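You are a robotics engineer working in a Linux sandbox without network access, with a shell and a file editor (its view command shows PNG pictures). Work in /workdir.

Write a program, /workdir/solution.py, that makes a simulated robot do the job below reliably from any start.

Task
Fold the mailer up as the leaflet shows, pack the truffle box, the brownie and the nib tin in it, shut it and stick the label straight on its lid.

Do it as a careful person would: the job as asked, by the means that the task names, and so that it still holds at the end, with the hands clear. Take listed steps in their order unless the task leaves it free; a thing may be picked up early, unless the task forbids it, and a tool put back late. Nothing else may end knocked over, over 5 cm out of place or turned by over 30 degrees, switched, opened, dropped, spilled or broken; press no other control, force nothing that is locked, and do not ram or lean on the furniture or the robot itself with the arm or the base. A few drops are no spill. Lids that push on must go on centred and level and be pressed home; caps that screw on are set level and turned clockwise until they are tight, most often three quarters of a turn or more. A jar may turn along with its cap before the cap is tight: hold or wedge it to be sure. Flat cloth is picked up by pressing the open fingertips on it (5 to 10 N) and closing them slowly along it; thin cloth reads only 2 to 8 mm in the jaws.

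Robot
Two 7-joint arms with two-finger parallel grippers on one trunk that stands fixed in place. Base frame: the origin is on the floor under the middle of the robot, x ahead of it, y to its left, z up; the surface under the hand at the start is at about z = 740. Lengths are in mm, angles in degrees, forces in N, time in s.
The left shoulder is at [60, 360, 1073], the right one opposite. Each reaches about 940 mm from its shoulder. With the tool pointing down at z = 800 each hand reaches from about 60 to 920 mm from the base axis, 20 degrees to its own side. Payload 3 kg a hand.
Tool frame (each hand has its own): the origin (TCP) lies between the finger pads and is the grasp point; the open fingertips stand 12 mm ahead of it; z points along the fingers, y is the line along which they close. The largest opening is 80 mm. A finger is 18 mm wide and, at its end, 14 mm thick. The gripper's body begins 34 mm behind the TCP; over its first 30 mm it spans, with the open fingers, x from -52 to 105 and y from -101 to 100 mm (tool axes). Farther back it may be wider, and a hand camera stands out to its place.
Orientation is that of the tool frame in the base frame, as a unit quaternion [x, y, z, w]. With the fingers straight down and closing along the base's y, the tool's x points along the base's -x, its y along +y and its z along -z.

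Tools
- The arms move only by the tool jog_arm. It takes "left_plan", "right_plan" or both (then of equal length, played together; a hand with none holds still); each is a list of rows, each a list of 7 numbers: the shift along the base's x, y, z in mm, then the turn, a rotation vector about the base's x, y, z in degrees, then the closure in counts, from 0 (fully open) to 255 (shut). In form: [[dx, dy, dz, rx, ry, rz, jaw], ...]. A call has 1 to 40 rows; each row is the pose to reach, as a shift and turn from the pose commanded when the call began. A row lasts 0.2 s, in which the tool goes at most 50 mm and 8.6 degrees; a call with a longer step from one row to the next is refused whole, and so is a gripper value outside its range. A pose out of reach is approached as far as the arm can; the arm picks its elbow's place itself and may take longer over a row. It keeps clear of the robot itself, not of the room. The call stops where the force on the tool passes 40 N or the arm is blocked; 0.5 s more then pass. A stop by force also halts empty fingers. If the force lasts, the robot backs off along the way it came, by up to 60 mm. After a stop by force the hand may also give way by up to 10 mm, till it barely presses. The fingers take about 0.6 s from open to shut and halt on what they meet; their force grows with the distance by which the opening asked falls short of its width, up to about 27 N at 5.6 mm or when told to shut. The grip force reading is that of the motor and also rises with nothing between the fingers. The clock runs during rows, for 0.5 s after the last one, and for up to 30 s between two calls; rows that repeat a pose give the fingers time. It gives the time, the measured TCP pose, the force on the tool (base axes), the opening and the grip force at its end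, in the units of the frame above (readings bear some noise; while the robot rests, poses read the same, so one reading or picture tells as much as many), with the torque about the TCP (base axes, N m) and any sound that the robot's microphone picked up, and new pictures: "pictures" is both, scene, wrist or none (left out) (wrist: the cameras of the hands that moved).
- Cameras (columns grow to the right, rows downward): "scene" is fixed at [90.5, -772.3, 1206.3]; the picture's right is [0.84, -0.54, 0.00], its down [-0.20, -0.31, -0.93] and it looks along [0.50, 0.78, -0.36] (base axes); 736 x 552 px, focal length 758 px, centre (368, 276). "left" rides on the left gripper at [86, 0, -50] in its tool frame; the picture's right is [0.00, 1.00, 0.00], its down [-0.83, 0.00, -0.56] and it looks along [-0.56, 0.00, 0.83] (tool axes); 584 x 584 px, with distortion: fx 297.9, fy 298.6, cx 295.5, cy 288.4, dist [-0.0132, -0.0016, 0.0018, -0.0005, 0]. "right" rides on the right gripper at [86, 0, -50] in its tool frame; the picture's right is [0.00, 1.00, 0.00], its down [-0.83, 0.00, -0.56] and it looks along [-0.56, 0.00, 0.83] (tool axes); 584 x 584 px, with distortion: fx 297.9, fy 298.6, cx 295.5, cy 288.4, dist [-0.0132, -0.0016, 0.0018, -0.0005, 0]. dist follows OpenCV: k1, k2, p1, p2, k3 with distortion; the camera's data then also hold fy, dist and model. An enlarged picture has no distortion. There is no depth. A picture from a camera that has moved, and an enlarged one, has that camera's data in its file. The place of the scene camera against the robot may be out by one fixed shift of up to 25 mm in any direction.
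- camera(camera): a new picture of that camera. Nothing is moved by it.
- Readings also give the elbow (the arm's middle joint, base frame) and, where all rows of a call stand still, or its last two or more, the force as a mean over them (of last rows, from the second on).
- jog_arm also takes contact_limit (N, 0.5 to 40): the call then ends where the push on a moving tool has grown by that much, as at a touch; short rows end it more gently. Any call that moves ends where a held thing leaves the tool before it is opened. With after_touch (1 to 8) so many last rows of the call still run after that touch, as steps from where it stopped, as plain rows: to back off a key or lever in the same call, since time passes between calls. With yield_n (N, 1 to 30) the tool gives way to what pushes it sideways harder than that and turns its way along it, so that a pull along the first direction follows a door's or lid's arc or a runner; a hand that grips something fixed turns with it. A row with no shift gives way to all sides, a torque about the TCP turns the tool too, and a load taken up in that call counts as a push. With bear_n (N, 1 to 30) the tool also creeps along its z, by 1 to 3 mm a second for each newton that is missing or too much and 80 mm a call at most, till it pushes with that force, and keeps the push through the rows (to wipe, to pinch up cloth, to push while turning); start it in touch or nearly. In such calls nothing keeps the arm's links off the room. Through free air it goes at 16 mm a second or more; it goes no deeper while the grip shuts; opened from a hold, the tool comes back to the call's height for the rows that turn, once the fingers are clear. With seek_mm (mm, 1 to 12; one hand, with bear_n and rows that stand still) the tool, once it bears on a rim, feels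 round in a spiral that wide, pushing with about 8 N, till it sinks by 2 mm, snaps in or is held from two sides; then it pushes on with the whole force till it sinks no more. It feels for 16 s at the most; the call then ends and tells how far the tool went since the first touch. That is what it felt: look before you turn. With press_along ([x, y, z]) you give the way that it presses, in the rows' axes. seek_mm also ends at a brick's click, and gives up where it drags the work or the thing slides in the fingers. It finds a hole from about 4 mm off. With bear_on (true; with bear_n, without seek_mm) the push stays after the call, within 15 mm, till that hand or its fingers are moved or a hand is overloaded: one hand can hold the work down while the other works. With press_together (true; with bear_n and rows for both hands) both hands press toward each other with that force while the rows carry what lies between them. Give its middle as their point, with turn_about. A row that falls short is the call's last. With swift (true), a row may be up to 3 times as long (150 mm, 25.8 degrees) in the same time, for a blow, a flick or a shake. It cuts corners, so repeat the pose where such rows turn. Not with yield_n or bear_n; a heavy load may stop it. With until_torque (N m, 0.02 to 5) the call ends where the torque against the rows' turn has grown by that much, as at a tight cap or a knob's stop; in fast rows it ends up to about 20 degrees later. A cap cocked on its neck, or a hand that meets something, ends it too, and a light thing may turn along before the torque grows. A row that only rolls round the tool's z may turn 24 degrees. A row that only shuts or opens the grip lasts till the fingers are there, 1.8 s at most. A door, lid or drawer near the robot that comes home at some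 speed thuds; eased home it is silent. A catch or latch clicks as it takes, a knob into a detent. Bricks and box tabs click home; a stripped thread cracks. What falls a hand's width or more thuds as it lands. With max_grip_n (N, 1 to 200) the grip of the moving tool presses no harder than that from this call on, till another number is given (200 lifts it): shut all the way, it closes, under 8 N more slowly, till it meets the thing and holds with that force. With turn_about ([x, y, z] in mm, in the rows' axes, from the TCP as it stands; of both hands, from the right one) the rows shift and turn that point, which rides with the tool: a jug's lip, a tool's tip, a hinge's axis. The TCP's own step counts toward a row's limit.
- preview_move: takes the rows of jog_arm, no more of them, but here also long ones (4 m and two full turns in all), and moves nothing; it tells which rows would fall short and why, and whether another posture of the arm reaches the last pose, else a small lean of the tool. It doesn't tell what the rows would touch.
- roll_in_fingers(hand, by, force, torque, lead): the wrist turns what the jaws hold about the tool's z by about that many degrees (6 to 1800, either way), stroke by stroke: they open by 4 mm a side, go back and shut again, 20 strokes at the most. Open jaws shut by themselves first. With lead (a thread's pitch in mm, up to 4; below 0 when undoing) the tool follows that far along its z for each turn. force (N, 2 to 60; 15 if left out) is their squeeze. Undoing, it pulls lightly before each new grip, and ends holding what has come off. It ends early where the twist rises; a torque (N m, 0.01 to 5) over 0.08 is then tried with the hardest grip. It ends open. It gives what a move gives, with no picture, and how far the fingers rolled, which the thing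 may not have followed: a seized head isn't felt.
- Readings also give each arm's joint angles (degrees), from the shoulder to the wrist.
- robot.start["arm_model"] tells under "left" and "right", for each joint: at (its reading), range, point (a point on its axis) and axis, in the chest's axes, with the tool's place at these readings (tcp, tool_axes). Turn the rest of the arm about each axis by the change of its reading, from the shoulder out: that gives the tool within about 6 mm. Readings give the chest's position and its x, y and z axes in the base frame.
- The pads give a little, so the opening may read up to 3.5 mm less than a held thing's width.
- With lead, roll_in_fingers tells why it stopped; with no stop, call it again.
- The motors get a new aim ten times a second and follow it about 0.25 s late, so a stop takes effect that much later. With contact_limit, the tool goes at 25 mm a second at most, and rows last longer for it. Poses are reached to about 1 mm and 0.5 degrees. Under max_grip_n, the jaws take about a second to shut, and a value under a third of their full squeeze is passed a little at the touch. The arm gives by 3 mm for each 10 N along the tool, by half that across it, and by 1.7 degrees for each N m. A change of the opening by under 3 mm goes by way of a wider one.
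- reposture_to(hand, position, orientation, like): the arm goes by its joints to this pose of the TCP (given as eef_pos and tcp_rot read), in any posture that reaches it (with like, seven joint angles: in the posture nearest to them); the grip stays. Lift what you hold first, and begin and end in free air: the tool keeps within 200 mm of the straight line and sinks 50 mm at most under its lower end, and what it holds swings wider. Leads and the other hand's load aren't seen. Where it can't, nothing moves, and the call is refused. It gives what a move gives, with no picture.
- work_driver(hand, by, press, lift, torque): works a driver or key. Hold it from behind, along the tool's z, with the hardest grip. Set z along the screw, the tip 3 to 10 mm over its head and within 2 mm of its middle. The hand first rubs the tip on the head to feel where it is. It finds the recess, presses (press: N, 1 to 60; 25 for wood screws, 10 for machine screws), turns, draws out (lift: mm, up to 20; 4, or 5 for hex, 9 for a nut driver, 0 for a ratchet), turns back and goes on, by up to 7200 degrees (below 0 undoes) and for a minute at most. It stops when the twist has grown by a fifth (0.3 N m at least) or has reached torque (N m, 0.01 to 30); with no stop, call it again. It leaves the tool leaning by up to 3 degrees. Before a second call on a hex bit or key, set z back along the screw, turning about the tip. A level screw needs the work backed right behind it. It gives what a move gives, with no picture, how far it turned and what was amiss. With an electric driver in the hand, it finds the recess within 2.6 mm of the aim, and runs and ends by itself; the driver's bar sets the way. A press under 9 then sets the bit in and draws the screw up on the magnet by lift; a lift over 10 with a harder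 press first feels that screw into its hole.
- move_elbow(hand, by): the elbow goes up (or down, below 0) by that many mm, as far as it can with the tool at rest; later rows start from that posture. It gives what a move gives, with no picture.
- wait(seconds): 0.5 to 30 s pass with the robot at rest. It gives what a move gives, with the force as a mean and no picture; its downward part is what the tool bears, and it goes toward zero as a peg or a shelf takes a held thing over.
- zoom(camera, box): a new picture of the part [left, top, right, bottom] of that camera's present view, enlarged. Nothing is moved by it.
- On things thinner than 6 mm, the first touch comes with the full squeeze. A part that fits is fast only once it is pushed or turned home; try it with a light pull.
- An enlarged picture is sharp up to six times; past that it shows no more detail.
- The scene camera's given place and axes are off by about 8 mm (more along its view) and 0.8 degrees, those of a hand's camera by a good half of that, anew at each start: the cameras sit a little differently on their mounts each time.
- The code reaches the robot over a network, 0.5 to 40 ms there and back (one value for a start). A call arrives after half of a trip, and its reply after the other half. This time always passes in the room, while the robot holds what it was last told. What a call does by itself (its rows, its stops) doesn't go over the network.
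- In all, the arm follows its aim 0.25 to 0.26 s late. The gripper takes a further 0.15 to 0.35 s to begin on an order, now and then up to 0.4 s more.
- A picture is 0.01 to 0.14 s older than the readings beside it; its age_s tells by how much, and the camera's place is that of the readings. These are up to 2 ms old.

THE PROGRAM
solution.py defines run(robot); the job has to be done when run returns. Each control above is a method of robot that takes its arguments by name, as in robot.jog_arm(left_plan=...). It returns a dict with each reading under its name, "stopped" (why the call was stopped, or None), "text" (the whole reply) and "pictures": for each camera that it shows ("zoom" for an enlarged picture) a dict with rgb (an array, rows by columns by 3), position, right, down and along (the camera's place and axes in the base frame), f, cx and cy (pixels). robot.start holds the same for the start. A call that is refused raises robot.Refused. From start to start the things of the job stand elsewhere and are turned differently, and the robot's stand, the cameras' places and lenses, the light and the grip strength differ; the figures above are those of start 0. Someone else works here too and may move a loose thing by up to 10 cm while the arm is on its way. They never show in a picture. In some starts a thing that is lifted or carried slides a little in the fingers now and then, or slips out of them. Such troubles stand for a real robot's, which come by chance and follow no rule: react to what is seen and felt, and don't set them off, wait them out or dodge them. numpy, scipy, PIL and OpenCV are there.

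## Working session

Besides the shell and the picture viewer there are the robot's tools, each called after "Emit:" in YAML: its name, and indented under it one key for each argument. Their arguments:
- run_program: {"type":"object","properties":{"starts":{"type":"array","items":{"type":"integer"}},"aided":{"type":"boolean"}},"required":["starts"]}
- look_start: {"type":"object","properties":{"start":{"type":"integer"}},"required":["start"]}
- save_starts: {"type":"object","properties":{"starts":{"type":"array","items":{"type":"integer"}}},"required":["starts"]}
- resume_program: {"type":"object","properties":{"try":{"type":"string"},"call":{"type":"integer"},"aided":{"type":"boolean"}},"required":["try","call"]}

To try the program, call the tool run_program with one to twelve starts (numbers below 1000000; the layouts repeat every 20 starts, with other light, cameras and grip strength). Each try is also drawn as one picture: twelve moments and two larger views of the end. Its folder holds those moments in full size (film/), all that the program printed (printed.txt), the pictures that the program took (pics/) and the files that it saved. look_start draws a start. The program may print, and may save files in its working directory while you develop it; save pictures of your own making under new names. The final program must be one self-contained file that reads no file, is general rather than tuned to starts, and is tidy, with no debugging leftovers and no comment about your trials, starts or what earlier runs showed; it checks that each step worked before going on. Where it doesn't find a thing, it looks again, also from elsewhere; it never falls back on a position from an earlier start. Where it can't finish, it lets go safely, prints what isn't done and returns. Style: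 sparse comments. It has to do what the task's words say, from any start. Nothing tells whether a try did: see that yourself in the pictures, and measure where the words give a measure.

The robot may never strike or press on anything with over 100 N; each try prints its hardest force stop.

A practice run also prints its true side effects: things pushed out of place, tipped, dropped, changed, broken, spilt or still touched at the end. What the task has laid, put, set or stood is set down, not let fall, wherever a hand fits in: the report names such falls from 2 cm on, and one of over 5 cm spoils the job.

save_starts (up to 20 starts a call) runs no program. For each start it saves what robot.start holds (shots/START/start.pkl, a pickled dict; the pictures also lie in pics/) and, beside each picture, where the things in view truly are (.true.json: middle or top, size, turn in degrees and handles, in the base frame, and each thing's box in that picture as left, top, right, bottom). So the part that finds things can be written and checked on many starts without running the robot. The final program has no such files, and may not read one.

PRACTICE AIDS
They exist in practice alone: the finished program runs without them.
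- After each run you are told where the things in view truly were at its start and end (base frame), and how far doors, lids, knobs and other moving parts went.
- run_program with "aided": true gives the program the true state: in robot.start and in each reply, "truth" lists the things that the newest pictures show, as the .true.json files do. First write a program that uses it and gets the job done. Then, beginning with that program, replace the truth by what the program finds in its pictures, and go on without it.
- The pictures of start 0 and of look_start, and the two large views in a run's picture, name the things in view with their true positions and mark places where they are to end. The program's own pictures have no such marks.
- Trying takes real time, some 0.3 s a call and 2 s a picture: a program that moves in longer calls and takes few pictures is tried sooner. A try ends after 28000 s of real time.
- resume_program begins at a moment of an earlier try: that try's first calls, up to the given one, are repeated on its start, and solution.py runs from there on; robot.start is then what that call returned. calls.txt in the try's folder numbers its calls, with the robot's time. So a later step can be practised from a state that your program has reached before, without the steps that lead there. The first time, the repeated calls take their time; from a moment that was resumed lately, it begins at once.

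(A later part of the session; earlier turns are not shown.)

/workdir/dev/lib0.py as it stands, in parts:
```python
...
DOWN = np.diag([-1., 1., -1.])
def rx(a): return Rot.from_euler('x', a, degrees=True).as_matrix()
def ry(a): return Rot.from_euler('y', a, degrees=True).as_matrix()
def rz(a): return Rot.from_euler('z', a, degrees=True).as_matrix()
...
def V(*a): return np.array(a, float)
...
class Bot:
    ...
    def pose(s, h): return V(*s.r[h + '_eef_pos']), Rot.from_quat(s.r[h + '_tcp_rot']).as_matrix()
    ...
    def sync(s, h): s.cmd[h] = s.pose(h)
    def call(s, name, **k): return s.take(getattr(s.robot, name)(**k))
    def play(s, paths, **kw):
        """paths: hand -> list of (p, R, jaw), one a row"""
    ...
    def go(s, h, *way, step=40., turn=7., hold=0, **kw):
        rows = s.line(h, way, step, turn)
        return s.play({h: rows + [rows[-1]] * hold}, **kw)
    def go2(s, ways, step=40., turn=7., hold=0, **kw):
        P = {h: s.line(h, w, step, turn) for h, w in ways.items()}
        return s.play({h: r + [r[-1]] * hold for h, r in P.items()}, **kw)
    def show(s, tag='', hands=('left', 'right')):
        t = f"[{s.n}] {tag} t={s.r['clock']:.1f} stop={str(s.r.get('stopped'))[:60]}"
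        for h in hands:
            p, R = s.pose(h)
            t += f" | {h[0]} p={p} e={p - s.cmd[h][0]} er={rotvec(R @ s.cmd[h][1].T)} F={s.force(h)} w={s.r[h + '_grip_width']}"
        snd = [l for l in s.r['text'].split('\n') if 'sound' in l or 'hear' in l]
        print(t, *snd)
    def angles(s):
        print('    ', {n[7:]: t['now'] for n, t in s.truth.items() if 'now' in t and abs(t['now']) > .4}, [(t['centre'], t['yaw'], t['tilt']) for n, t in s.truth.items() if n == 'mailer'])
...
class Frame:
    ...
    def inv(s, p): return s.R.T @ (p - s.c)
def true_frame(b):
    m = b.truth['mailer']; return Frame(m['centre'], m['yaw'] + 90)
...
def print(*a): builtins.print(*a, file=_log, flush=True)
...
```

View /tmp/h.png

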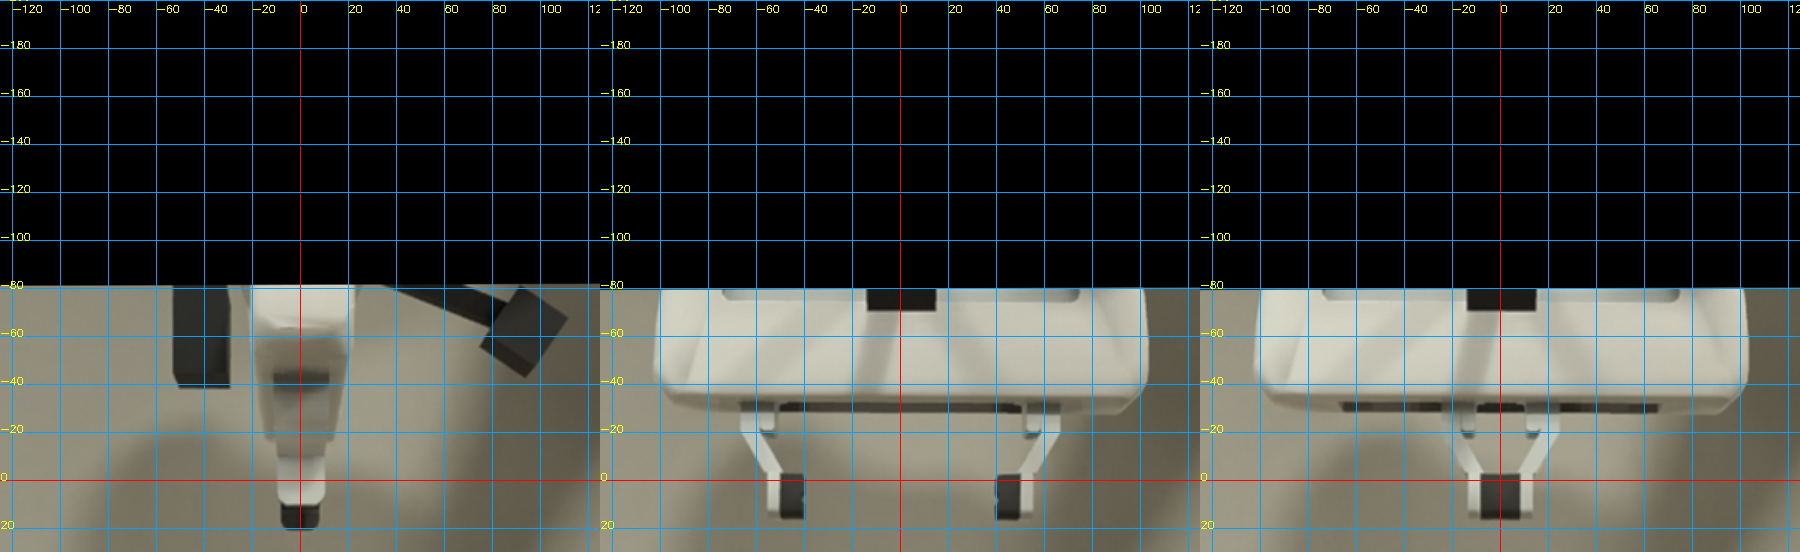

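```bash
cd /workdir/dev; cat > e2.py <<'E'
def run(robot):
    b = Bot(robot); M = true_frame(b)
    RL = M.R @ ry(30) @ DOWN
    RR = M.R @ DOWN
    b.go2({'left':[(M(95,0,150),RL,0),(M(95,0,25),RL)],'right':[(M(-160,-200,200),RR,255)]},hold=2)
    b.go('left',(M(95,0,10),RL),step=2,contact_limit=4)
    b.sync('left'); b.go('left',(b.cmd['left'][0]-V(0,0,6),),hold=3); b.show('press',['left'])
    b.go('right',(M(-135,0,120),RR,130),(M(-135,0,20),RR),hold=2,pictures='scene')
    b.sync('right');b.go('right',(M(-130,0,13.3),RR),step=3,hold=2); b.show('low',['right'])
    q=M.inv(b.pose('right')[0]); print(q)
    for u,z in [(-126,13),(-125,13),(-124,13),(-123,13),(-122.5,15),(-122,17),(-121,21),(-119,26),(-115,31),(-105,38)]:
        b.go('right',(M(u,0,z),RR),step=2,hold=2); b.show(f'{u},{z}',['right']); b.angles()
    b.call('camera',camera='scene'); b.angles()
    for u in (-90,-75,-65,-50,-35,-25):
        b.go('right',(M(u,0,50),RR),step=8,hold=3); b.show(f'{u}',['right']); b.angles()
        b.go('right',(M(-125,0,50),RR),step=10,hold=3); b.angles()
    b.call('wait',seconds=10); b.angles()
    b.call('camera',camera='scene'); b.angles()
E
cat lib0.py e2.py > ../solution.py
```

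```text
(no output)
```

Emit:
run_program:
  starts: [19]
  aided: true

```text
start 19: the program ran to its end; ended at 67 s after 30 calls; force stops 0; side effects: post box back is still touched; picture: runs/009_start19/film.png
truly, at the start (base frame, mm): mailer middle [503.0, 12.0, 741.0], turned -96.0 degrees; truffle box middle [825.0, 437.0, 770.0], turned -135.0 degrees; mailer inside top [507.0, 11.0, 743.0], turned -96.0 degrees; brownie middle [765.0, 377.0, 761.0], turned -132.0 degrees; nib tin middle [706.0, 319.0, 763.0], turned -45.0 degrees; label middle [711.0, -360.0, 815.0], turned -76.0 degrees; mailer right outer wall middle [489.0, -116.0, 741.0], turned to -0.0 degrees (shut 90.0, open 0.0); mailer right wall top middle [485.0, -150.0, 741.0], turned to 0.0 degrees (shut 90.0, open 0.0); mailer right front ear middle [405.0, -98.0, 741.0], turned to -0.0 degrees (shut 90.0, open 0.0); mailer right back ear middle [575.0, -117.0, 741.0], turned to 0.0 degrees (shut 90.0, open 0.0); mailer right inner wall middle [481.0, -183.0, 741.0], turned to 0.0 degrees (shut 90.0, open 0.0); mailer front wall middle [417.0, 21.0, 741.0], turned to 0.0 degrees (shut 90.0, open 0.0); mailer back wall middle [590.0, 2.0, 741.0], turned to -0.0 degrees (shut 90.0, open 0.0); mailer left inner wall middle [524.0, 207.0, 741.0], turned to 0.0 degrees (shut 90.0, open 0.0); mailer left wall top middle [521.0, 174.0, 741.0], turned to 0.0 degrees (shut 90.0, open 0.0); mailer right lid wing middle [663.0, -116.0, 741.0], turned to 0.0 degrees (shut 90.0, open 0.0)
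truly, at the end (base frame, mm): mailer middle [509.0, 10.0, 742.0], turned -96.0 degrees; truffle box middle [825.0, 437.0, 770.0], turned -135.0 degrees; mailer inside top [513.0, 10.0, 743.0], turned -96.0 degrees; brownie middle [765.0, 377.0, 761.0], turned -132.0 degrees; nib tin middle [706.0, 319.0, 763.0], turned -45.0 degrees; label middle [711.0, -360.0, 815.0], turned -76.0 degrees; mailer back wall middle [596.0, 1.0, 741.0], turned to -0.0 degrees (shut 90.0, open 0.0); mailer lid middle [681.0, -7.0, 742.0], turned to 0.1 degrees (shut 90.0, open 0.0); mailer front wall middle [423.0, 19.0, 742.0], turned to 1.0 degrees (shut 90.0, open 0.0); mailer left back ear middle [606.0, 121.0, 742.0], turned to 0.1 degrees (shut 90.0, open 0.0); mailer right back ear middle [582.0, -118.0, 742.0], turned to 0.1 degrees (shut 90.0, open 0.0); mailer left lid wing middle [692.0, 101.0, 742.0], turned to 0.1 degrees (shut 90.0, open 0.0); mailer right lid wing middle [670.0, -116.0, 742.0], turned to 0.1 degrees (shut 90.0, open 0.0); mailer left front ear middle [436.0, 138.0, 742.0], turned to -0.0 degrees (shut 90.0, open 0.0); mailer right front ear middle [412.0, -100.0, 742.0], turned to -0.0 degrees (shut 90.0, open 0.0); mailer left outer wall middle [522.0, 139.0, 742.0], turned to 0.3 degrees (shut 90.0, open 0.0)
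truly, parts that move: mailer right outer wall turns from 90 (shut) to 0 (open) degrees: -0 at the start, -0 to -0 on the way, 0 at the end; mailer right wall top turns from 90 (shut) to 0 (open) degrees: 0 at the start, 0 to 0 on the way, 0 at the end; mailer right front ear turns from 90 (shut) to 0 (open) degrees: -0 at the start, -0 to -0 on the way, -0 at the end; mailer right back ear turns from 90 (shut) to 0 (open) degrees: 0 at the start, 0 to 0.1 on the way, 0.1 at the end; mailer right inner wall turns from 90 (shut) to 0 (open) degrees: 0 at the start, 0 to 0 on the way, 0 at the end; mailer front wall turns from 90 (shut) to 0 (open) degrees: 0 at the start, 0 to 1.6 on the way, 1 at the end; mailer back wall turns from 90 (shut) to 0 (open) degrees: -0 at the start, -0 to 3.5 on the way, -0 at the end; mailer left inner wall turns from 90 (shut) to 0 (open) degrees: 0 at the start, 0 to 0 on the way, 0 at the end
```

```bash
/workdir/L 1 700 | sed 's/ er=[^]]*]//; s/stop=None//'
```

```text
/workdir/runs/009_start19
[3] press t=6.7  | l p=[598.1   1.7 757.8] e=[ 0.1 -0.3  5.7] F=[-1.4  3.3 13.3] w=79.8
[5] low t=11.0  | r p=[376.   26.5 754.6] e=[2.3 0.9 1.3] F=[-1.1  0.1 -0.4] w=39.0
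[-127.8    1.1   14.6]
[6] -126,13 t=12.5  | r p=[378.7  25.6 753.9] e=[1.  0.4 0.9] F=[-3.6  1.5 -0.2] w=39.0
     {} [([504.0, 11.0, 742.0], -96.0, 0)]
[7] -125,13 t=13.6  | r p=[379.1  25.4 753.9] e=[0.4 0.3 0.9] F=[-4.8  0.5  1.2] w=39.0
     {} [([504.0, 11.0, 742.0], -96.0, 0)]
[8] -124,13 t=14.7  | r p=[379.7  25.8 753.9] e=[0.  0.8 0.9] F=[-7.  -0.7  0.3] w=38.9
     {} [([505.0, 11.0, 742.0], -96.0, 0)]
[9] -123,13 t=15.9  | r p=[380.5  25.7 753.5] e=[-0.2  0.8  0.5] F=[-7.9  1.2  1.3] w=38.9
     {} [([506.0, 11.0, 742.0], -96.0, 0)]
[10] -122.5,15 t=17.2  | r p=[381.1  25.4 755.6] e=[-0.1  0.6  0.6] F=[-9.1  0.7  0.2] w=38.9
     {'back wall': 0.6} [([506.0, 11.0, 742.0], -96.0, 1)]
[11] -122,17 t=18.5  | r p=[381.7  24.5 757.5] e=[ 0.  -0.3  0.5] F=[-9.3  0.5 -0.1] w=38.9
     {'back wall': 1.2} [([507.0, 10.0, 743.0], -96.0, 1)]
[12] -121,21 t=20.0  | r p=[382.4  24.8 761.5] e=[-0.3  0.2  0.5] F=[-9.2  1.2 -1. ] w=38.9
     {'back wall': 2.3, 'front wall': 0.6} [([507.0, 10.0, 744.0], -96.0, 2)]
[13] -119,26 t=21.5  | r p=[383.1  25.1 766.2] e=[-1.6  0.7  0.2] F=[-12.1   1.3  -0.1] w=39.0
     {'back wall': 3.5, 'front wall': 1.6} [([508.0, 11.0, 745.0], -96.0, 4)]
[14] -115,31 t=23.3  | r p=[393.1  24.5 771.9] e=[4.5 0.5 0.9] F=[-0.2 -0.6 -0.4] w=39.0
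     {'front wall': 1.0} [([509.0, 10.0, 742.0], -96.0, 0)]
[15] -105,38 t=25.6  | r p=[401.   23.7 778.8] e=[2.4 0.7 0.8] F=[-0.4  0.2 -0.2] w=39.0
     {'front wall': 1.0} [([509.0, 10.0, 742.0], -96.0, 0)]
     {'front wall': 1.0} [([509.0, 10.0, 742.0], -96.0, 0)]
[17] -90 t=27.4  | r p=[417.3  22.  791.4] e=[3.8 0.6 1.4] F=[ 0.7 -0.2 -0.1] w=39.0
     {'front wall': 1.0} [([509.0, 10.0, 742.0], -96.0, 0)]
     {'front wall': 1.0} [([509.0, 10.0, 742.0], -96.0, 0)]
[19] -75 t=31.8  | r p=[430.   19.9 791.1] e=[1.6 0.1 1.1] F=[ 0.3 -0.2  0.6] w=39.0
     {'front wall': 1.0} [([509.0, 10.0, 742.0], -96.0, 0)]
     {'front wall': 1.0} [([509.0, 10.0, 742.0], -96.0, 0)]
[21] -65 t=36.6  | r p=[441.8  18.6 790.8] e=[ 3.4 -0.2  0.8] F=[0.1 0.5 0. ] w=39.0
     {'front wall': 1.0} [([509.0, 10.0, 742.0], -96.0, 0)]
     {'front wall': 1.0} [([509.0, 10.0, 742.0], -96.0, 0)]
[23] -50 t=41.5  | r p=[445.3  17.9 791.5] e=[-8.   0.7  1.5] F=[-0.2  0.2  0. ] w=39.0
     {'front wall': 1.0} [([509.0, 10.0, 742.0], -96.0, 0)]
     {'front wall': 1.0} [([509.0, 10.0, 742.0], -96.0, 0)]
[25] -35 t=47.0  | r p=[444.3  19.2 791.1] e=[-23.9   3.5   1.1] F=[0.2 0.1 0.8] w=39.0
     {'front wall': 1.0} [([509.0, 10.0, 742.0], -96.0, 0)]
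     {'front wall': 1.0} [([509.0, 10.0, 742.0], -96.0, 0)]
[27] -25 t=53.0  | r p=[445.2  19.7 791.4] e=[-32.9   5.1   1.4] F=[ 0.1  0.7 -1.2] w=39.0
     {'front wall': 1.0} [([509.0, 10.0, 742.0], -96.0, 0)]
     {'front wall': 1.0} [([509.0, 10.0, 742.0], -96.0, 0)]
     {'front wall': 1.0} [([509.0, 10.0, 742.0], -96.0, 0)]
     {'front wall': 1.0} [([509.0, 10.0, 742.0], -96.0, 0)]
```

```bash
cd /workdir/dev; cat > e2.py <<'E'
def run(robot):
    b = Bot(robot); M = true_frame(b)
    RL = M.R @ rx(-40) @ rz(90) @ DOWN
    RR = M.R @ rz(90) @ DOWN
    b.go2({'left':[(M(0,70,150),RL,20),(M(0,70,25),RL)],'right':[(M(-145,-55,150),RR,255),(M(-145,-55,20),RR)]},hold=2,pictures='scene')
    b.go('left',(M(0,70,10),RL),step=2,contact_limit=4)
    b.sync('left'); b.go('left',(b.cmd['left'][0]-V(0,0,8),),hold=3); b.show('press',['left'])
    b.sync('right');b.go('right',(M(-135,-55,13),RR),step=3,hold=2); b.show('low',['right'])
    q=M.inv(b.pose('right')[0]); print(q)
    for u,z in [(-130,13),(-128,13),(-126,13),(-125.5,15),(-125,17),(-124,21),(-122,26),(-119,31),(-110,38)]:
        b.go('right',(M(u,-55,z),RR),step=2,hold=2); b.show(f'{u},{z}',['right']); b.angles()
    b.call('camera',camera='scene'); b.angles()
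    for u in (-95,-80,-70,-55,-40,-30):
        b.go('right',(M(u,-55,50),RR),step=8,hold=3); b.show(f'{u}',['right']); b.angles()
        b.go('right',(M(-130,-55,50),RR),step=15,hold=3); b.angles()
    b.call('wait',seconds=10); b.angles()
    b.call('camera',camera='scene'); b.angles()
E
cat lib0.py e2.py > ../solution.py
```

```text
(no output)
```

Emit:
run_program:
  starts: [19]
  aided: true

```text
start 19: the program ran to its end; ended at 63 s after 28 calls; force stops 0; side effects: post box is still touched; picture: runs/010_start19/film.png
truly, at the start (base frame, mm): mailer middle [503.0, 12.0, 741.0], turned -96.0 degrees; truffle box middle [825.0, 437.0, 770.0], turned -135.0 degrees; mailer inside top [507.0, 11.0, 743.0], turned -96.0 degrees; brownie middle [765.0, 377.0, 761.0], turned -132.0 degrees; nib tin middle [706.0, 319.0, 763.0], turned -45.0 degrees; label middle [711.0, -360.0, 815.0], turned -76.0 degrees; mailer right outer wall middle [489.0, -116.0, 741.0], turned to -0.0 degrees (shut 90.0, open 0.0); mailer right wall top middle [485.0, -150.0, 741.0], turned to 0.0 degrees (shut 90.0, open 0.0); mailer right front ear middle [405.0, -98.0, 741.0], turned to -0.0 degrees (shut 90.0, open 0.0); mailer right back ear middle [575.0, -117.0, 741.0], turned to 0.0 degrees (shut 90.0, open 0.0); mailer right inner wall middle [481.0, -183.0, 741.0], turned to 0.0 degrees (shut 90.0, open 0.0); mailer front wall middle [417.0, 21.0, 741.0], turned to 0.0 degrees (shut 90.0, open 0.0); mailer back wall middle [590.0, 2.0, 741.0], turned to -0.0 degrees (shut 90.0, open 0.0); mailer left inner wall middle [524.0, 207.0, 741.0], turned to 0.0 degrees (shut 90.0, open 0.0); mailer left wall top middle [521.0, 174.0, 741.0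], turned to 0.0 degrees (shut 90.0, open 0.0); mailer right lid wing middle [663.0, -116.0, 741.0], turned to 0.0 degrees (shut 90.0, open 0.0)
truly, at the end (base frame, mm): mailer middle [508.0, 13.0, 741.0], turned -94.0 degrees; truffle box middle [825.0, 437.0, 770.0], turned -135.0 degrees; mailer inside top [512.0, 13.0, 743.0], turned -94.0 degrees; brownie middle [765.0, 377.0, 761.0], turned -132.0 degrees; nib tin middle [706.0, 319.0, 763.0], turned -45.0 degrees; label middle [711.0, -360.0, 815.0], turned -76.0 degrees; mailer left outer wall middle [518.0, 141.0, 742.0], turned to 0.1 degrees (shut 90.0, open 0.0); mailer front wall middle [422.0, 20.0, 742.0], turned to 0.1 degrees (shut 90.0, open 0.0); mailer left wall top middle [521.0, 175.0, 742.0], turned to -0.0 degrees (shut 90.0, open 0.0); mailer right front ear middle [414.0, -100.0, 742.0], turned to 0.0 degrees (shut 90.0, open 0.0); mailer left front ear middle [432.0, 139.0, 742.0], turned to 0.0 degrees (shut 90.0, open 0.0); mailer left back ear middle [603.0, 126.0, 742.0], turned to 0.1 degrees (shut 90.0, open 0.0); mailer back wall middle [595.0, 6.0, 742.0], turned to 0.0 degrees (shut 90.0, open 0.0); mailer left inner wall middle [523.0, 208.0, 742.0], turned to -0.0 degrees (shut 90.0, open 0.0); mailer right outer wall middle [498.0, -116.0, 742.0], turned to 0.1 degrees (shut 90.0, open 0.0); mailer left lid wing middle [689.0, 109.0, 742.0], turned to 0.0 degrees (shut 90.0, open 0.0)
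truly, parts that move: mailer right outer wall turns from 90 (shut) to 0 (open) degrees: -0 at the start, -0 to 0.1 on the way, 0.1 at the end; mailer right wall top turns from 90 (shut) to 0 (open) degrees: 0 at the start, 0 to 0 on the way, -0 at the end; mailer right front ear turns from 90 (shut) to 0 (open) degrees: -0 at the start, -0 to -0 on the way, 0 at the end; mailer right back ear turns from 90 (shut) to 0 (open) degrees: 0 at the start, 0 to 0 on the way, 0 at the end; mailer right inner wall turns from 90 (shut) to 0 (open) degrees: 0 at the start, 0 to 0 on the way, 0 at the end; mailer front wall turns from 90 (shut) to 0 (open) degrees: 0 at the start, 0 to 10.4 on the way, 0.1 at the end; mailer back wall turns from 90 (shut) to 0 (open) degrees: -0 at the start, -0 to -0 on the way, 0 at the end; mailer left inner wall turns from 90 (shut) to 0 (open) degrees: 0 at the start, 0 to 0 on the way, -0 at the end
```

```bash
/workdir/L 1 700 | sed 's/ er=[^]]*]//; s/stop=None//'
```

```text
/workdir/runs/010_start19
[3] press t=7.7  | l p=[510.3  80.6 757.7] e=[0.  0.  7.6] F=[-2.6  0.8 21.7] w=73.8
[4] low t=9.6  | r p=[362.4 -29.5 753.2] e=[-0.6 -0.9  0.2] F=[ 0.2 -0.1 -0.4] w=0.1
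[-135.5  -56.    13.2]
[5] -130,13 t=11.1  | r p=[367.1 -29.  753.6] e=[-0.9  0.1  0.6] F=[-2.5  0.1  1.9] w=0.1
     {} [([503.0, 12.0, 741.0], -96.0, 0)]
[6] -128,13 t=12.2  | r p=[368.2 -29.  753.4] e=[-1.8  0.3  0.4] F=[-4.9 -1.2  3.8] w=0.1
     {} [([504.0, 12.0, 741.0], -96.0, 0)]
[7] -126,13 t=13.3  | r p=[370.6 -30.1 753.2] e=[-1.3 -0.6  0.2] F=[-6.8 -0.5  1.6] w=0.1
     {} [([506.0, 12.0, 741.0], -95.0, 0)]
[8] -125.5,15 t=14.7  | r p=[370.6 -30.  753.9] e=[-1.8 -0.4 -1.1] F=[-6.2 -1.9  0. ] w=0.1
     {'front wall': 0.7} [([506.0, 12.0, 741.0], -95.0, 0)]
[9] -125,17 t=16.0  | r p=[371.4 -30.5 756.2] e=[-1.5 -0.9 -0.8] F=[-5.6 -1.4 -1.1] w=0.1
     {'front wall': 2.7} [([506.0, 12.0, 741.0], -95.0, 0)]
[10] -124,21 t=17.5  | r p=[372.2 -30.6 760. ] e=[-1.7 -0.9 -1. ] F=[-4.6 -1.1 -1.7] w=0.1
     {'front wall': 6.3} [([506.0, 12.0, 741.0], -95.0, 0)]
[11] -122,26 t=19.1  | r p=[374.  -31.2 764.3] e=[-1.9 -1.3 -1.7] F=[-5.7 -0.4 -2.7] w=0.1
     {'front wall': 10.4} [([507.0, 12.0, 741.0], -95.0, 0)]
[12] -119,31 t=20.6  | r p=[379.5 -30.6 770.6] e=[ 0.6 -0.3 -0.4] F=[-0.1 -0.3 -1.5] w=0.1
     {} [([509.0, 13.0, 741.0], -94.0, 0)]
[13] -110,38 t=22.7  | r p=[388.  -30.6 778.3] e=[0.1 0.6 0.3] F=[ 0.   0.2 -0.1] w=0.1
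     {} [([509.0, 13.0, 741.0], -94.0, 0)]
     {} [([509.0, 13.0, 741.0], -94.0, 0)]
[15] -95 t=24.5  | r p=[403.2 -32.5 790. ] e=[0.4 0.3 0. ] F=[-0.6  0.  -0.3] w=0.1
     {} [([509.0, 13.0, 741.0], -94.0, 0)]
     {} [([509.0, 13.0, 741.0], -94.0, 0)]
[17] -80 t=28.7  | r p=[418.4 -34.4 790.5] e=[ 0.7 -0.1  0.5] F=[-0.2  0.1  0.7] w=0.1
     {} [([509.0, 13.0, 741.0], -94.0, 0)]
     {} [([509.0, 13.0, 741.0], -94.0, 0)]
[19] -70 t=33.4  | r p=[427.4 -35.2 790.3] e=[-0.2  0.2  0.3] F=[ 0.6  0.3 -0.2] w=0.1
     {} [([509.0, 13.0, 741.0], -94.0, 0)]
     {} [([509.0, 13.0, 741.0], -94.0, 0)]
[21] -55 t=38.4  | r p=[442.3 -37.8 789. ] e=[-0.3 -0.9 -1. ] F=[0.5 0.1 0.5] w=0.1
     {} [([508.0, 13.0, 741.0], -94.0, 0)]
     {} [([508.0, 13.0, 741.0], -94.0, 0)]
[23] -40 t=44.1  | r p=[457.8 -38.6 790.9] e=[ 0.3 -0.1  0.9] F=[0.  0.2 0.4] w=0.1
     {} [([508.0, 13.0, 741.0], -94.0, 0)]
     {} [([508.0, 13.0, 741.0], -94.0, 0)]
[25] -30 t=50.1  | r p=[468.1 -39.5 790.4] e=[0.7 0.1 0.4] F=[ 0.9 -0.3  0.2] w=0.1
     {} [([508.0, 13.0, 741.0], -94.0, 0)]
     {} [([508.0, 13.0, 741.0], -94.0, 0)]
     {} [([508.0, 13.0, 741.0], -94.0, 0)]
     {} [([508.0, 13.0, 741.0], -94.0, 0)]
```

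```bash
cd /workdir/dev; cat > e2.py <<'E'
def run(robot):
    b = Bot(robot); M = true_frame(b)
    RL = M.R @ ry(48) @ DOWN
    RR = M.R @ DOWN
    b.go2({'left':[(M(35,0,150),RL,0),(M(35,0,25),RL)],'right':[(M(-160,-200,200),RR,255)]},hold=2)
    b.go('left',(M(35,0,10),RL),step=2,contact_limit=4)
    b.sync('left'); b.go('left',(b.cmd['left'][0]-V(0,0,11),),hold=3); b.show('press',['left'])
    b.go('right',(M(-135,0,120),RR,130),(M(-135,0,20),RR),hold=2,pictures='scene')
    b.sync('right');b.go('right',(M(-129,0,12.7),RR),step=3,hold=2); b.show('low',['right'])
    U=list(M.R[:,0])
    b.go('right',(None,),hold=10,bear_n=12,press_along=U); b.show('bear'); b.angles(); print(b.r['text'][:300])
    for k in range(6):
        b.go('right',(b.cmd['right'][0]+V(0,0,5),),step=1.25,bear_n=12,press_along=U); b.show('up',['right']); b.angles()
    b.call('camera',camera='scene'); b.angles()
    b.sync('right')
    b.go('right',(M(-140,0,45),RR),hold=2); b.angles()
    b.go('right',(M(-140,0,45),M.R@ry(-30)@DOWN),hold=2); b.angles()
    for u in (-95,-80,-70,-55,-40,-30):
        b.go('right',(M(u,0,45),),step=8,hold=3); b.show(f'{u}',['right']); b.angles()
        b.go('right',(M(-125,0,45),),step=15,hold=3); b.angles()
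    b.call('wait',seconds=10); b.angles()
    b.call('camera',camera='scene'); b.angles()
E
cat lib0.py e2.py > ../solution.py
```

```text
(no output)
```

Emit:
run_program:
  starts: [19]
  aided: true

```text
start 19: the program ran to its end; ended at 65 s after 29 calls; force stops 0; side effects: post box is still touched; picture: runs/011_start19/film.png
truly, at the start (base frame, mm): mailer middle [503.0, 12.0, 741.0], turned -96.0 degrees; truffle box middle [825.0, 437.0, 770.0], turned -135.0 degrees; mailer inside top [507.0, 11.0, 743.0], turned -96.0 degrees; brownie middle [765.0, 377.0, 761.0], turned -132.0 degrees; nib tin middle [706.0, 319.0, 763.0], turned -45.0 degrees; label middle [711.0, -360.0, 815.0], turned -76.0 degrees; mailer right outer wall middle [489.0, -116.0, 741.0], turned to -0.0 degrees (shut 90.0, open 0.0); mailer right wall top middle [485.0, -150.0, 741.0], turned to 0.0 degrees (shut 90.0, open 0.0); mailer right front ear middle [405.0, -98.0, 741.0], turned to -0.0 degrees (shut 90.0, open 0.0); mailer right back ear middle [575.0, -117.0, 741.0], turned to 0.0 degrees (shut 90.0, open 0.0); mailer right inner wall middle [481.0, -183.0, 741.0], turned to 0.0 degrees (shut 90.0, open 0.0); mailer front wall middle [417.0, 21.0, 741.0], turned to 0.0 degrees (shut 90.0, open 0.0); mailer back wall middle [590.0, 2.0, 741.0], turned to -0.0 degrees (shut 90.0, open 0.0); mailer left inner wall middle [524.0, 207.0, 741.0], turned to 0.0 degrees (shut 90.0, open 0.0); mailer left wall top middle [521.0, 174.0, 741.0], turned to 0.0 degrees (shut 90.0, open 0.0); mailer right lid wing middle [663.0, -116.0, 741.0], turned to 0.0 degrees (shut 90.0, open 0.0)
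truly, at the end (base frame, mm): mailer middle [506.0, 11.0, 741.0], turned -96.0 degrees; truffle box middle [825.0, 437.0, 770.0], turned -135.0 degrees; mailer inside top [510.0, 11.0, 743.0], turned -96.0 degrees; brownie middle [765.0, 377.0, 761.0], turned -132.0 degrees; nib tin middle [706.0, 319.0, 763.0], turned -45.0 degrees; label middle [711.0, -360.0, 815.0], turned -76.0 degrees; mailer back wall middle [593.0, 2.0, 741.0], turned to 0.0 degrees (shut 90.0, open 0.0); mailer front wall middle [420.0, 21.0, 742.0], turned to 0.2 degrees (shut 90.0, open 0.0); mailer right back ear middle [578.0, -117.0, 742.0], turned to 0.1 degrees (shut 90.0, open 0.0); mailer left back ear middle [604.0, 121.0, 742.0], turned to 0.0 degrees (shut 90.0, open 0.0); mailer right front ear middle [408.0, -99.0, 742.0], turned to 0.0 degrees (shut 90.0, open 0.0); mailer right outer wall middle [492.0, -117.0, 741.0], turned to 0.0 degrees (shut 90.0, open 0.0); mailer left front ear middle [434.0, 140.0, 742.0], turned to 0.0 degrees (shut 90.0, open 0.0); mailer left outer wall middle [520.0, 139.0, 742.0], turned to 0.5 degrees (shut 90.0, open 0.0); mailer lid middle [677.0, -8.0, 742.0], turned to -0.0 degrees (shut 90.0, open 0.0); mailer right wall top middle [488.0, -151.0, 742.0], turned to -0.0 degrees (shut 90.0, open 0.0)
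truly, parts that move: mailer right outer wall turns from 90 (shut) to 0 (open) degrees: -0 at the start, -0 to -0 on the way, 0 at the end; mailer right wall top turns from 90 (shut) to 0 (open) degrees: 0 at the start, 0 to 0 on the way, -0 at the end; mailer right front ear turns from 90 (shut) to 0 (open) degrees: -0 at the start, -0 to -0 on the way, 0 at the end; mailer right back ear turns from 90 (shut) to 0 (open) degrees: 0 at the start, 0 to 0.1 on the way, 0.1 at the end; mailer right inner wall turns from 90 (shut) to 0 (open) degrees: 0 at the start, 0 to 0 on the way, 0 at the end; mailer front wall turns from 90 (shut) to 0 (open) degrees: 0 at the start, 0 to 12.1 on the way, 0.2 at the end; mailer back wall turns from 90 (shut) to 0 (open) degrees: -0 at the start, -0 to -0 on the way, 0 at the end; mailer left inner wall turns from 90 (shut) to 0 (open) degrees: 0 at the start, 0 to 0 on the way, 0 at the end
```

```bash
/workdir/L 1 700 | sed 's/ er=[^]]*]//; s/stop=None//'
```

```text
/workdir/runs/011_start19
[3] press t=6.6  | l p=[539.3   7.6 757.5] e=[ 1.4 -0.6 10.7] F=[-5.8  4.2 24.9] w=79.8
[5] low t=11.1  | r p=[377.4  25.7 753.4] e=[2.7 0.2 0.7] F=[-2.1 -0.9 -0.9] w=39.0
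[6] bear t=13.8  | l p=[541.9   6.9 757.4] e=[ 4.  -1.3 10.6] F=[ 4.1  1.2 23.2] w=79.8 | r p=[380.6  25.7 753.6] e=[0. 0. 0.] er=[0. 0. 0.] F=[-12.3  -0.4   1.6] w=39.1
     {'left outer wall': 0.6} [([506.0, 11.0, 741.0], -96.0, 0)]
clock: 13.8
left_eef_pos: [541.9, 6.9, 757.4]
left_tcp_rot: [0.049, 0.914, 0.022, -0.403]
left_contact_force: [4.1, 1.2, 23.2]
left_mean force: [1.6, 2.02, 22.72]
left_wrist_torque: [0.1, 0.01, -0.05]
left_grip_width: 79.8
left_grip_force: 0.0
left_joint angles: [21.8, 65.1, 12.8, 64.9, 7.3, 94.5, 2
[7] up t=15.1  | r p=[381.   25.6 757.2] e=[0. 0. 0.] F=[-10.3  -0.7  -0.3] w=39.4
     {'front wall': 3.6, 'left outer wall': 0.6} [([506.0, 11.0, 741.0], -96.0, 0)]
[8] up t=16.5  | r p=[381.7  25.4 762. ] e=[0. 0. 0.] F=[-10.   -1.   -1.6] w=39.4
     {'front wall': 7.8, 'left outer wall': 0.6} [([506.0, 11.0, 741.0], -96.0, 0)]
[9] up t=17.8  | r p=[382.7  25.3 767. ] e=[0. 0. 0.] F=[-9.3 -0.4 -1.4] w=38.9
     {'front wall': 12.1, 'left outer wall': 0.6} [([506.0, 11.0, 741.0], -96.0, 0)]
[10] up t=19.1  | r p=[388.2  24.4 773.6] e=[0. 0. 0.] F=[-0.2 -0.1 -0.2] w=38.9
     {'left outer wall': 0.6} [([506.0, 11.0, 741.0], -96.0, 0)]
[11] up t=20.4  | r p=[404.8  23.1 779.3] e=[0. 0. 0.] F=[-0.3 -0.9 -0.4] w=38.9
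     {'left outer wall': 0.6} [([506.0, 11.0, 741.0], -96.0, 0)]
[12] up t=21.8  | r p=[422.3  21.  784. ] e=[0. 0. 0.] F=[-0.6  0.1  0.5] w=38.9
     {'left outer wall': 0.6} [([506.0, 11.0, 741.0], -96.0, 0)]
     {'left outer wall': 0.6} [([506.0, 11.0, 741.0], -96.0, 0)]
     {'left outer wall': 0.6} [([506.0, 11.0, 741.0], -96.0, 0)]
     {'left outer wall': 0.6} [([506.0, 11.0, 741.0], -96.0, 0)]
[16] -95 t=27.4  | r p=[408.7  21.7 784.8] e=[ 0.2 -0.2 -0.2] F=[ 0.6 -0.1  0.7] w=38.9
     {'left outer wall': 0.6} [([506.0, 11.0, 741.0], -96.0, 0)]
     {'left outer wall': 0.6} [([506.0, 11.0, 741.0], -96.0, 0)]
[18] -80 t=31.2  | r p=[423.1  21.4 784.7] e=[-0.3  1.  -0.3] F=[ 0.3  0.1 -0.2] w=38.9
     {'left outer wall': 0.6} [([506.0, 11.0, 741.0], -96.0, 0)]
     {'left outer wall': 0.6} [([506.0, 11.0, 741.0], -96.0, 0)]
[20] -70 t=35.5  | r p=[434.5  20.2 785.7] e=[1.1 0.9 0.7] F=[ 0.   0.6 -0.8] w=38.9
     {'left outer wall': 0.6} [([506.0, 11.0, 741.0], -96.0, 0)]
     {'left outer wall': 0.6} [([506.0, 11.0, 741.0], -96.0, 0)]
[22] -55 t=40.3  | r p=[448.   18.1 784.7] e=[-0.3  0.4 -0.3] F=[-0.6 -0.2 -0.8] w=38.9
     {'left outer wall': 0.5} [([506.0, 11.0, 741.0], -96.0, 0)]
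     {'left outer wall': 0.5} [([506.0, 11.0, 741.0], -96.0, 0)]
[24] -40 t=45.8  | r p=[463.4  17.5 785.3] e=[0.2 1.3 0.3] F=[-0.9 -0.3  0.4] w=38.9
     {'left outer wall': 0.5} [([506.0, 11.0, 741.0], -96.0, 0)]
     {'left outer wall': 0.5} [([506.0, 11.0, 741.0], -96.0, 0)]
[26] -30 t=51.6  | r p=[473.5  15.9 784.8] e=[ 0.3  0.8 -0.2] F=[ 0.3 -0.3 -0.4] w=38.9
     {'left outer wall': 0.5} [([506.0, 11.0, 741.0], -96.0, 0)]
     {'left outer wall': 0.5} [([506.0, 11.0, 741.0], -96.0, 0)]
     {'left outer wall': 0.5} [([506.0, 11.0, 741.0], -96.0, 0)]
     {'left outer wall': 0.5} [([506.0, 11.0, 741.0], -96.0, 0)]
```

```bash
cd /workdir/dev; cat > e2.py <<'E'
def run(robot):
    b = Bot(robot); M = true_frame(b)
    RL = M.R @ ry(48) @ DOWN
    RR = M.R @ DOWN
    b.go2({'left':[(M(35,0,150),RL,0),(M(35,0,25),RL)],'right':[(M(-160,-200,200),RR,255)]},hold=2)
    b.go('left',(M(35,0,10),RL),step=2,contact_limit=4)
    b.sync('left'); b.go('left',(b.cmd['left'][0]-V(0,0,11),),hold=3); b.show('press',['left'])
    b.go('right',(M(-135,0,120),RR,130),(M(-135,0,20),RR),hold=2,pictures='scene')
    U=list(M.R[:,0])
    for tr in range(3):
        b.go('right',(M(-133,0,20),RR),hold=1)
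        b.sync('right');b.go('right',(M(-130,0,11.7),RR),step=3,hold=2); b.show('low',['right'])
        b.go('right',(None,),hold=10,bear_n=10,press_along=U); b.show('bear',['right']); b.angles()
        p=b.pose('right')[0]
        rows=[(p+M.R@V(60-(60-.5)*np.cos(np.radians(a)),0,59.5*np.sin(np.radians(a))),RR,130) for a in (8,18,30,42)]
        b.play({'right':rows}); b.show('up',['right']); b.angles()
        if b.truth['mailer front wall']['now']>20: break
    b.call('wait',seconds=2); b.show('w',['right']); b.angles()
    b.sync('right')
    b.go('right',(M(-140,0,55),RR),hold=2); b.angles()
    b.go('right',(M(-150,0,30),M.R@ry(-30)@DOWN),hold=2); b.angles()
    for u,z in ((-100,40),(-85,40),(-70,40),(-55,40),(-40,40),(-30,40)):
        b.go('right',(M(u,0,z),),step=8,hold=3); b.show(f'{u}',['right']); b.angles()
        b.go('right',(M(-135,0,35),),step=15,hold=3); b.angles()
    b.call('wait',seconds=10); b.angles()
    b.call('camera',camera='scene'); b.angles()
E
cat lib0.py e2.py > ../solution.py
```

```text
(no output)
```

Emit:
run_program:
  starts: [19]
  aided: true

```text
start 19: the program ran to its end; ended at 64 s after 25 calls; force stops 0; side effects: post box is still touched; picture: runs/012_start19/film.png
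truly, at the start (base frame, mm): mailer middle [503.0, 12.0, 741.0], turned -96.0 degrees; truffle box middle [825.0, 437.0, 770.0], turned -135.0 degrees; mailer inside top [507.0, 11.0, 743.0], turned -96.0 degrees; brownie middle [765.0, 377.0, 761.0], turned -132.0 degrees; nib tin middle [706.0, 319.0, 763.0], turned -45.0 degrees; label middle [711.0, -360.0, 815.0], turned -76.0 degrees; mailer right outer wall middle [489.0, -116.0, 741.0], turned to -0.0 degrees (shut 90.0, open 0.0); mailer right wall top middle [485.0, -150.0, 741.0], turned to 0.0 degrees (shut 90.0, open 0.0); mailer right front ear middle [405.0, -98.0, 741.0], turned to -0.0 degrees (shut 90.0, open 0.0); mailer right back ear middle [575.0, -117.0, 741.0], turned to 0.0 degrees (shut 90.0, open 0.0); mailer right inner wall middle [481.0, -183.0, 741.0], turned to 0.0 degrees (shut 90.0, open 0.0); mailer front wall middle [417.0, 21.0, 741.0], turned to 0.0 degrees (shut 90.0, open 0.0); mailer back wall middle [590.0, 2.0, 741.0], turned to -0.0 degrees (shut 90.0, open 0.0); mailer left inner wall middle [524.0, 207.0, 741.0], turned to 0.0 degrees (shut 90.0, open 0.0); mailer left wall top middle [521.0, 174.0, 741.0], turned to 0.0 degrees (shut 90.0, open 0.0); mailer right lid wing middle [663.0, -116.0, 741.0], turned to 0.0 degrees (shut 90.0, open 0.0)
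truly, at the end (base frame, mm): mailer middle [506.0, 11.0, 741.0], turned -96.0 degrees; truffle box middle [825.0, 437.0, 770.0], turned -135.0 degrees; mailer inside top [510.0, 11.0, 743.0], turned -96.0 degrees; brownie middle [765.0, 377.0, 761.0], turned -132.0 degrees; nib tin middle [706.0, 319.0, 763.0], turned -45.0 degrees; label middle [711.0, -360.0, 815.0], turned -76.0 degrees; mailer front wall middle [421.0, 20.0, 750.0], turned to 15.9 degrees (shut 90.0, open 0.0); mailer back wall middle [593.0, 2.0, 742.0], turned to 0.1 degrees (shut 90.0, open 0.0); mailer right back ear middle [579.0, -117.0, 742.0], turned to 0.0 degrees (shut 90.0, open 0.0); mailer left front ear middle [435.0, 139.0, 749.0], turned to 0.0 degrees (shut 90.0, open 0.0); mailer left back ear middle [604.0, 121.0, 742.0], turned to 0.1 degrees (shut 90.0, open 0.0); mailer right front ear middle [409.0, -99.0, 749.0], turned to 0.0 degrees (shut 90.0, open 0.0); mailer right outer wall middle [493.0, -117.0, 742.0], turned to 0.3 degrees (shut 90.0, open 0.0); mailer left outer wall middle [520.0, 139.0, 742.0], turned to 0.2 degrees (shut 90.0, open 0.0); mailer lid middle [678.0, -7.0, 742.0], turned to -0.1 degrees (shut 90.0, open 0.0); mailer right wall top middle [489.0, -151.0, 742.0], turned to -0.0 degrees (shut 90.0, open 0.0)
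truly, parts that move: mailer right outer wall turns from 90 (shut) to 0 (open) degrees: -0 at the start, -0 to 0.3 on the way, 0.3 at the end; mailer right wall top turns from 90 (shut) to 0 (open) degrees: 0 at the start, 0 to 0 on the way, -0 at the end; mailer right front ear turns from 90 (shut) to 0 (open) degrees: -0 at the start, -0 to -0 on the way, 0 at the end; mailer right back ear turns from 90 (shut) to 0 (open) degrees: 0 at the start, 0 to 0 on the way, 0 at the end; mailer right inner wall turns from 90 (shut) to 0 (open) degrees: 0 at the start, 0 to 0 on the way, 0 at the end; mailer front wall turns from 90 (shut) to 0 (open) degrees: 0 at the start, 0 to 40.5 on the way, 15.9 at the end; mailer back wall turns from 90 (shut) to 0 (open) degrees: -0 at the start, -0 to 0.1 on the way, 0.1 at the end; mailer left inner wall turns from 90 (shut) to 0 (open) degrees: 0 at the start, 0 to 0 on the way, 0 at the end
```

```bash
/workdir/L 1 700 | sed 's/ er=[^]]*]//; s/stop=None//'
```

```text
/workdir/runs/012_start19
[3] press t=6.8  | l p=[539.3   7.5 757.5] e=[ 1.1 -0.6 10.7] F=[-5.   5.6 26.8] w=79.8
[6] low t=12.0  | r p=[375.   25.9 752.4] e=[1.3 0.3 0.7] F=[ 1.  -0.3  0.8] w=39.0
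[7] bear t=14.7  | r p=[379.7  25.6 752.5] e=[0. 0. 0.] F=[-8.  -0.2  1.5] w=39.2
     {} [([505.0, 11.0, 741.0], -96.0, 0)]
[8] up t=16.0  | r p=[395.4  23.3 792.8] e=[ 0.  -0.7  0.5] F=[-13.    1.7   4.2] w=39.0
     {'front wall': 40.3} [([506.0, 11.0, 741.0], -96.0, 0)]
[9] w t=18.5  | r p=[395.6  23.3 793. ] e=[ 0.2 -0.7  0.7] F=[-11.7   0.6   5. ] w=39.0
     {'front wall': 40.5} [([507.0, 11.0, 741.0], -96.0, 0)]
     {'front wall': 17.4} [([507.0, 11.0, 741.0], -96.0, 0)]
     {'front wall': 17.4} [([507.0, 11.0, 741.0], -96.0, 0)]
[12] -100 t=24.1  | r p=[407.5  23.7 778.9] e=[ 4.   1.2 -1.1] F=[0.5 0.5 0.1] w=39.0
     {'front wall': 17.3} [([507.0, 11.0, 741.0], -96.0, 0)]
     {'front wall': 17.3} [([506.0, 11.0, 741.0], -96.0, 0)]
[14] -85 t=28.4  | r p=[422.5  21.9 779.5] e=[ 4.   1.  -0.5] F=[-0.8  0.2  1.2] w=39.0
     {'front wall': 17.4} [([506.0, 11.0, 741.0], -96.0, 0)]
     {'front wall': 17.3} [([506.0, 11.0, 741.0], -96.0, 0)]
[16] -70 t=33.2  | r p=[436.7  19.  779.2] e=[ 3.3 -0.3 -0.8] F=[-0.9  0.8 -0.2] w=39.0
     {'front wall': 17.1} [([506.0, 11.0, 741.0], -96.0, 0)]
     {'front wall': 15.8} [([506.0, 11.0, 741.0], -96.0, 0)]
[18] -55 t=38.6  | r p=[452.   19.2 780.1] e=[3.7 1.5 0.1] F=[0.7 0.5 0.3] w=39.0
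     {'front wall': 15.8} [([506.0, 11.0, 741.0], -96.0, 0)]
     {'front wall': 15.8} [([506.0, 11.0, 741.0], -96.0, 0)]
[20] -40 t=44.5  | r p=[467.5  16.4 779.4] e=[ 4.3  0.2 -0.6] F=[-0.6 -0.2 -0.8] w=39.0
     {'front wall': 15.9} [([506.0, 11.0, 741.0], -96.0, 0)]
     {'front wall': 15.9} [([506.0, 11.0, 741.0], -96.0, 0)]
[22] -30 t=51.0  | r p=[476.3  14.8 779.3] e=[ 3.1 -0.3 -0.7] F=[-0.9 -0.3  0.4] w=39.0
     {'front wall': 15.9} [([506.0, 11.0, 741.0], -96.0, 0)]
     {'front wall': 15.9} [([506.0, 11.0, 741.0], -96.0, 0)]
     {'front wall': 15.9} [([506.0, 11.0, 741.0], -96.0, 0)]
     {'front wall': 15.9} [([506.0, 11.0, 741.0], -96.0, 0)]
```

```bash
cd /workdir/dev; cat > e2.py <<'E'
def run(robot):
    b = Bot(robot); M = Frame([506.5,11],-6); b.jaw['right']=130
    RR = M.R @ DOWN
    p=b.pose('right')[0]; a0=np.radians(40.3)
    rows=[(p+M.R@V(59*(np.cos(a0)-np.cos(np.radians(a))),0,59*(np.sin(np.radians(a))-np.sin(a0))),RR,130) for a in (50,60)]
    b.play({'right':rows}); b.show('up',['right']); b.angles()
    b.sync('right')
    b.go('right',(M(-140,0,75),RR),hold=2); b.angles()
    b.go('right',(M(-150,0,30),M.R@ry(-30)@DOWN),hold=2); b.angles()
    for u,z in ((-100,30),(-85,38),(-72,45),(-60,45),(-45,45),(-35,42)):
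        b.go('right',(M(u,0,z),),step=8,hold=3); b.show(f'{u}',['right']); b.angles()
        b.go('right',(M(-120,0,30),),step=15,hold=3); b.angles()
    b.call('wait',seconds=20); b.angles()
    b.call('camera',camera='scene'); b.angles()
E
cat lib0.py e2.py > ../solution.py
```

```text
(no output)
```

Emit:
resume_program:
  try: "runs/012_start19"
  call: 8
  aided: true

```text
start 19: the program ran to its end; ended at 71 s after 17 calls; force stops 0; side effects: post box is still touched; picture: runs/013_start19/film.png
truly, at the start (base frame, mm): mailer middle [503.0, 12.0, 741.0], turned -96.0 degrees; truffle box middle [825.0, 437.0, 770.0], turned -135.0 degrees; mailer inside top [507.0, 11.0, 743.0], turned -96.0 degrees; brownie middle [765.0, 377.0, 761.0], turned -132.0 degrees; nib tin middle [706.0, 319.0, 763.0], turned -45.0 degrees; label middle [711.0, -360.0, 815.0], turned -76.0 degrees; mailer right outer wall middle [489.0, -116.0, 741.0], turned to -0.0 degrees (shut 90.0, open 0.0); mailer right wall top middle [485.0, -150.0, 741.0], turned to 0.0 degrees (shut 90.0, open 0.0); mailer right front ear middle [405.0, -98.0, 741.0], turned to -0.0 degrees (shut 90.0, open 0.0); mailer right back ear middle [575.0, -117.0, 741.0], turned to 0.0 degrees (shut 90.0, open 0.0); mailer right inner wall middle [481.0, -183.0, 741.0], turned to 0.0 degrees (shut 90.0, open 0.0); mailer front wall middle [417.0, 21.0, 741.0], turned to 0.0 degrees (shut 90.0, open 0.0); mailer back wall middle [590.0, 2.0, 741.0], turned to -0.0 degrees (shut 90.0, open 0.0); mailer left inner wall middle [524.0, 207.0, 741.0], turned to 0.0 degrees (shut 90.0, open 0.0); mailer left wall top middle [521.0, 174.0, 741.0], turned to 0.0 degrees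 (shut 90.0, open 0.0); mailer right lid wing middle [663.0, -116.0, 741.0], turned to 0.0 degrees (shut 90.0, open 0.0)
truly, at the end (base frame, mm): mailer middle [507.0, 11.0, 741.0], turned -96.0 degrees; truffle box middle [825.0, 437.0, 770.0], turned -135.0 degrees; mailer inside top [511.0, 10.0, 743.0], turned -96.0 degrees; brownie middle [765.0, 377.0, 761.0], turned -132.0 degrees; nib tin middle [706.0, 319.0, 763.0], turned -45.0 degrees; label middle [711.0, -360.0, 815.0], turned -76.0 degrees; mailer front wall middle [442.0, 17.0, 770.0], turned to 72.8 degrees (shut 90.0, open 0.0); mailer back wall middle [594.0, 2.0, 742.0], turned to 0.0 degrees (shut 90.0, open 0.0); mailer left front ear middle [454.0, 137.0, 769.0], turned to -0.9 degrees (shut 90.0, open 0.0); mailer right back ear middle [580.0, -117.0, 742.0], turned to 0.2 degrees (shut 90.0, open 0.0); mailer left back ear middle [604.0, 122.0, 742.0], turned to 0.0 degrees (shut 90.0, open 0.0); mailer right front ear middle [430.0, -102.0, 769.0], turned to -0.9 degrees (shut 90.0, open 0.0); mailer right outer wall middle [494.0, -118.0, 742.0], turned to 0.4 degrees (shut 90.0, open 0.0); mailer left outer wall middle [520.0, 139.0, 742.0], turned to 0.1 degrees (shut 90.0, open 0.0); mailer lid middle [679.0, -6.0, 742.0], turned to -0.0 degrees (shut 90.0, open 0.0); mailer right wall top middle [491.0, -151.0, 742.0], turned to -0.0 degrees (shut 90.0, open 0.0)
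truly, parts that move: mailer right outer wall turns from 90 (shut) to 0 (open) degrees: -0 at the start, -0 to 0.4 on the way, 0.4 at the end; mailer right wall top turns from 90 (shut) to 0 (open) degrees: 0 at the start, 0 to 0 on the way, -0 at the end; mailer right front ear turns from 90 (shut) to 0 (open) degrees: -0 at the start, -5.4 to -0 on the way, -0.9 at the end; mailer right back ear turns from 90 (shut) to 0 (open) degrees: 0 at the start, 0 to 0.2 on the way, 0.2 at the end; mailer right inner wall turns from 90 (shut) to 0 (open) degrees: 0 at the start, 0 to 0 on the way, 0 at the end; mailer front wall turns from 90 (shut) to 0 (open) degrees: 0 at the start, 0 to 137.5 on the way, 72.8 at the end; mailer back wall turns from 90 (shut) to 0 (open) degrees: -0 at the start, -0 to 0.1 on the way, 0 at the end; mailer left inner wall turns from 90 (shut) to 0 (open) degrees: 0 at the start, 0 to 0 on the way, 0 at the end
```

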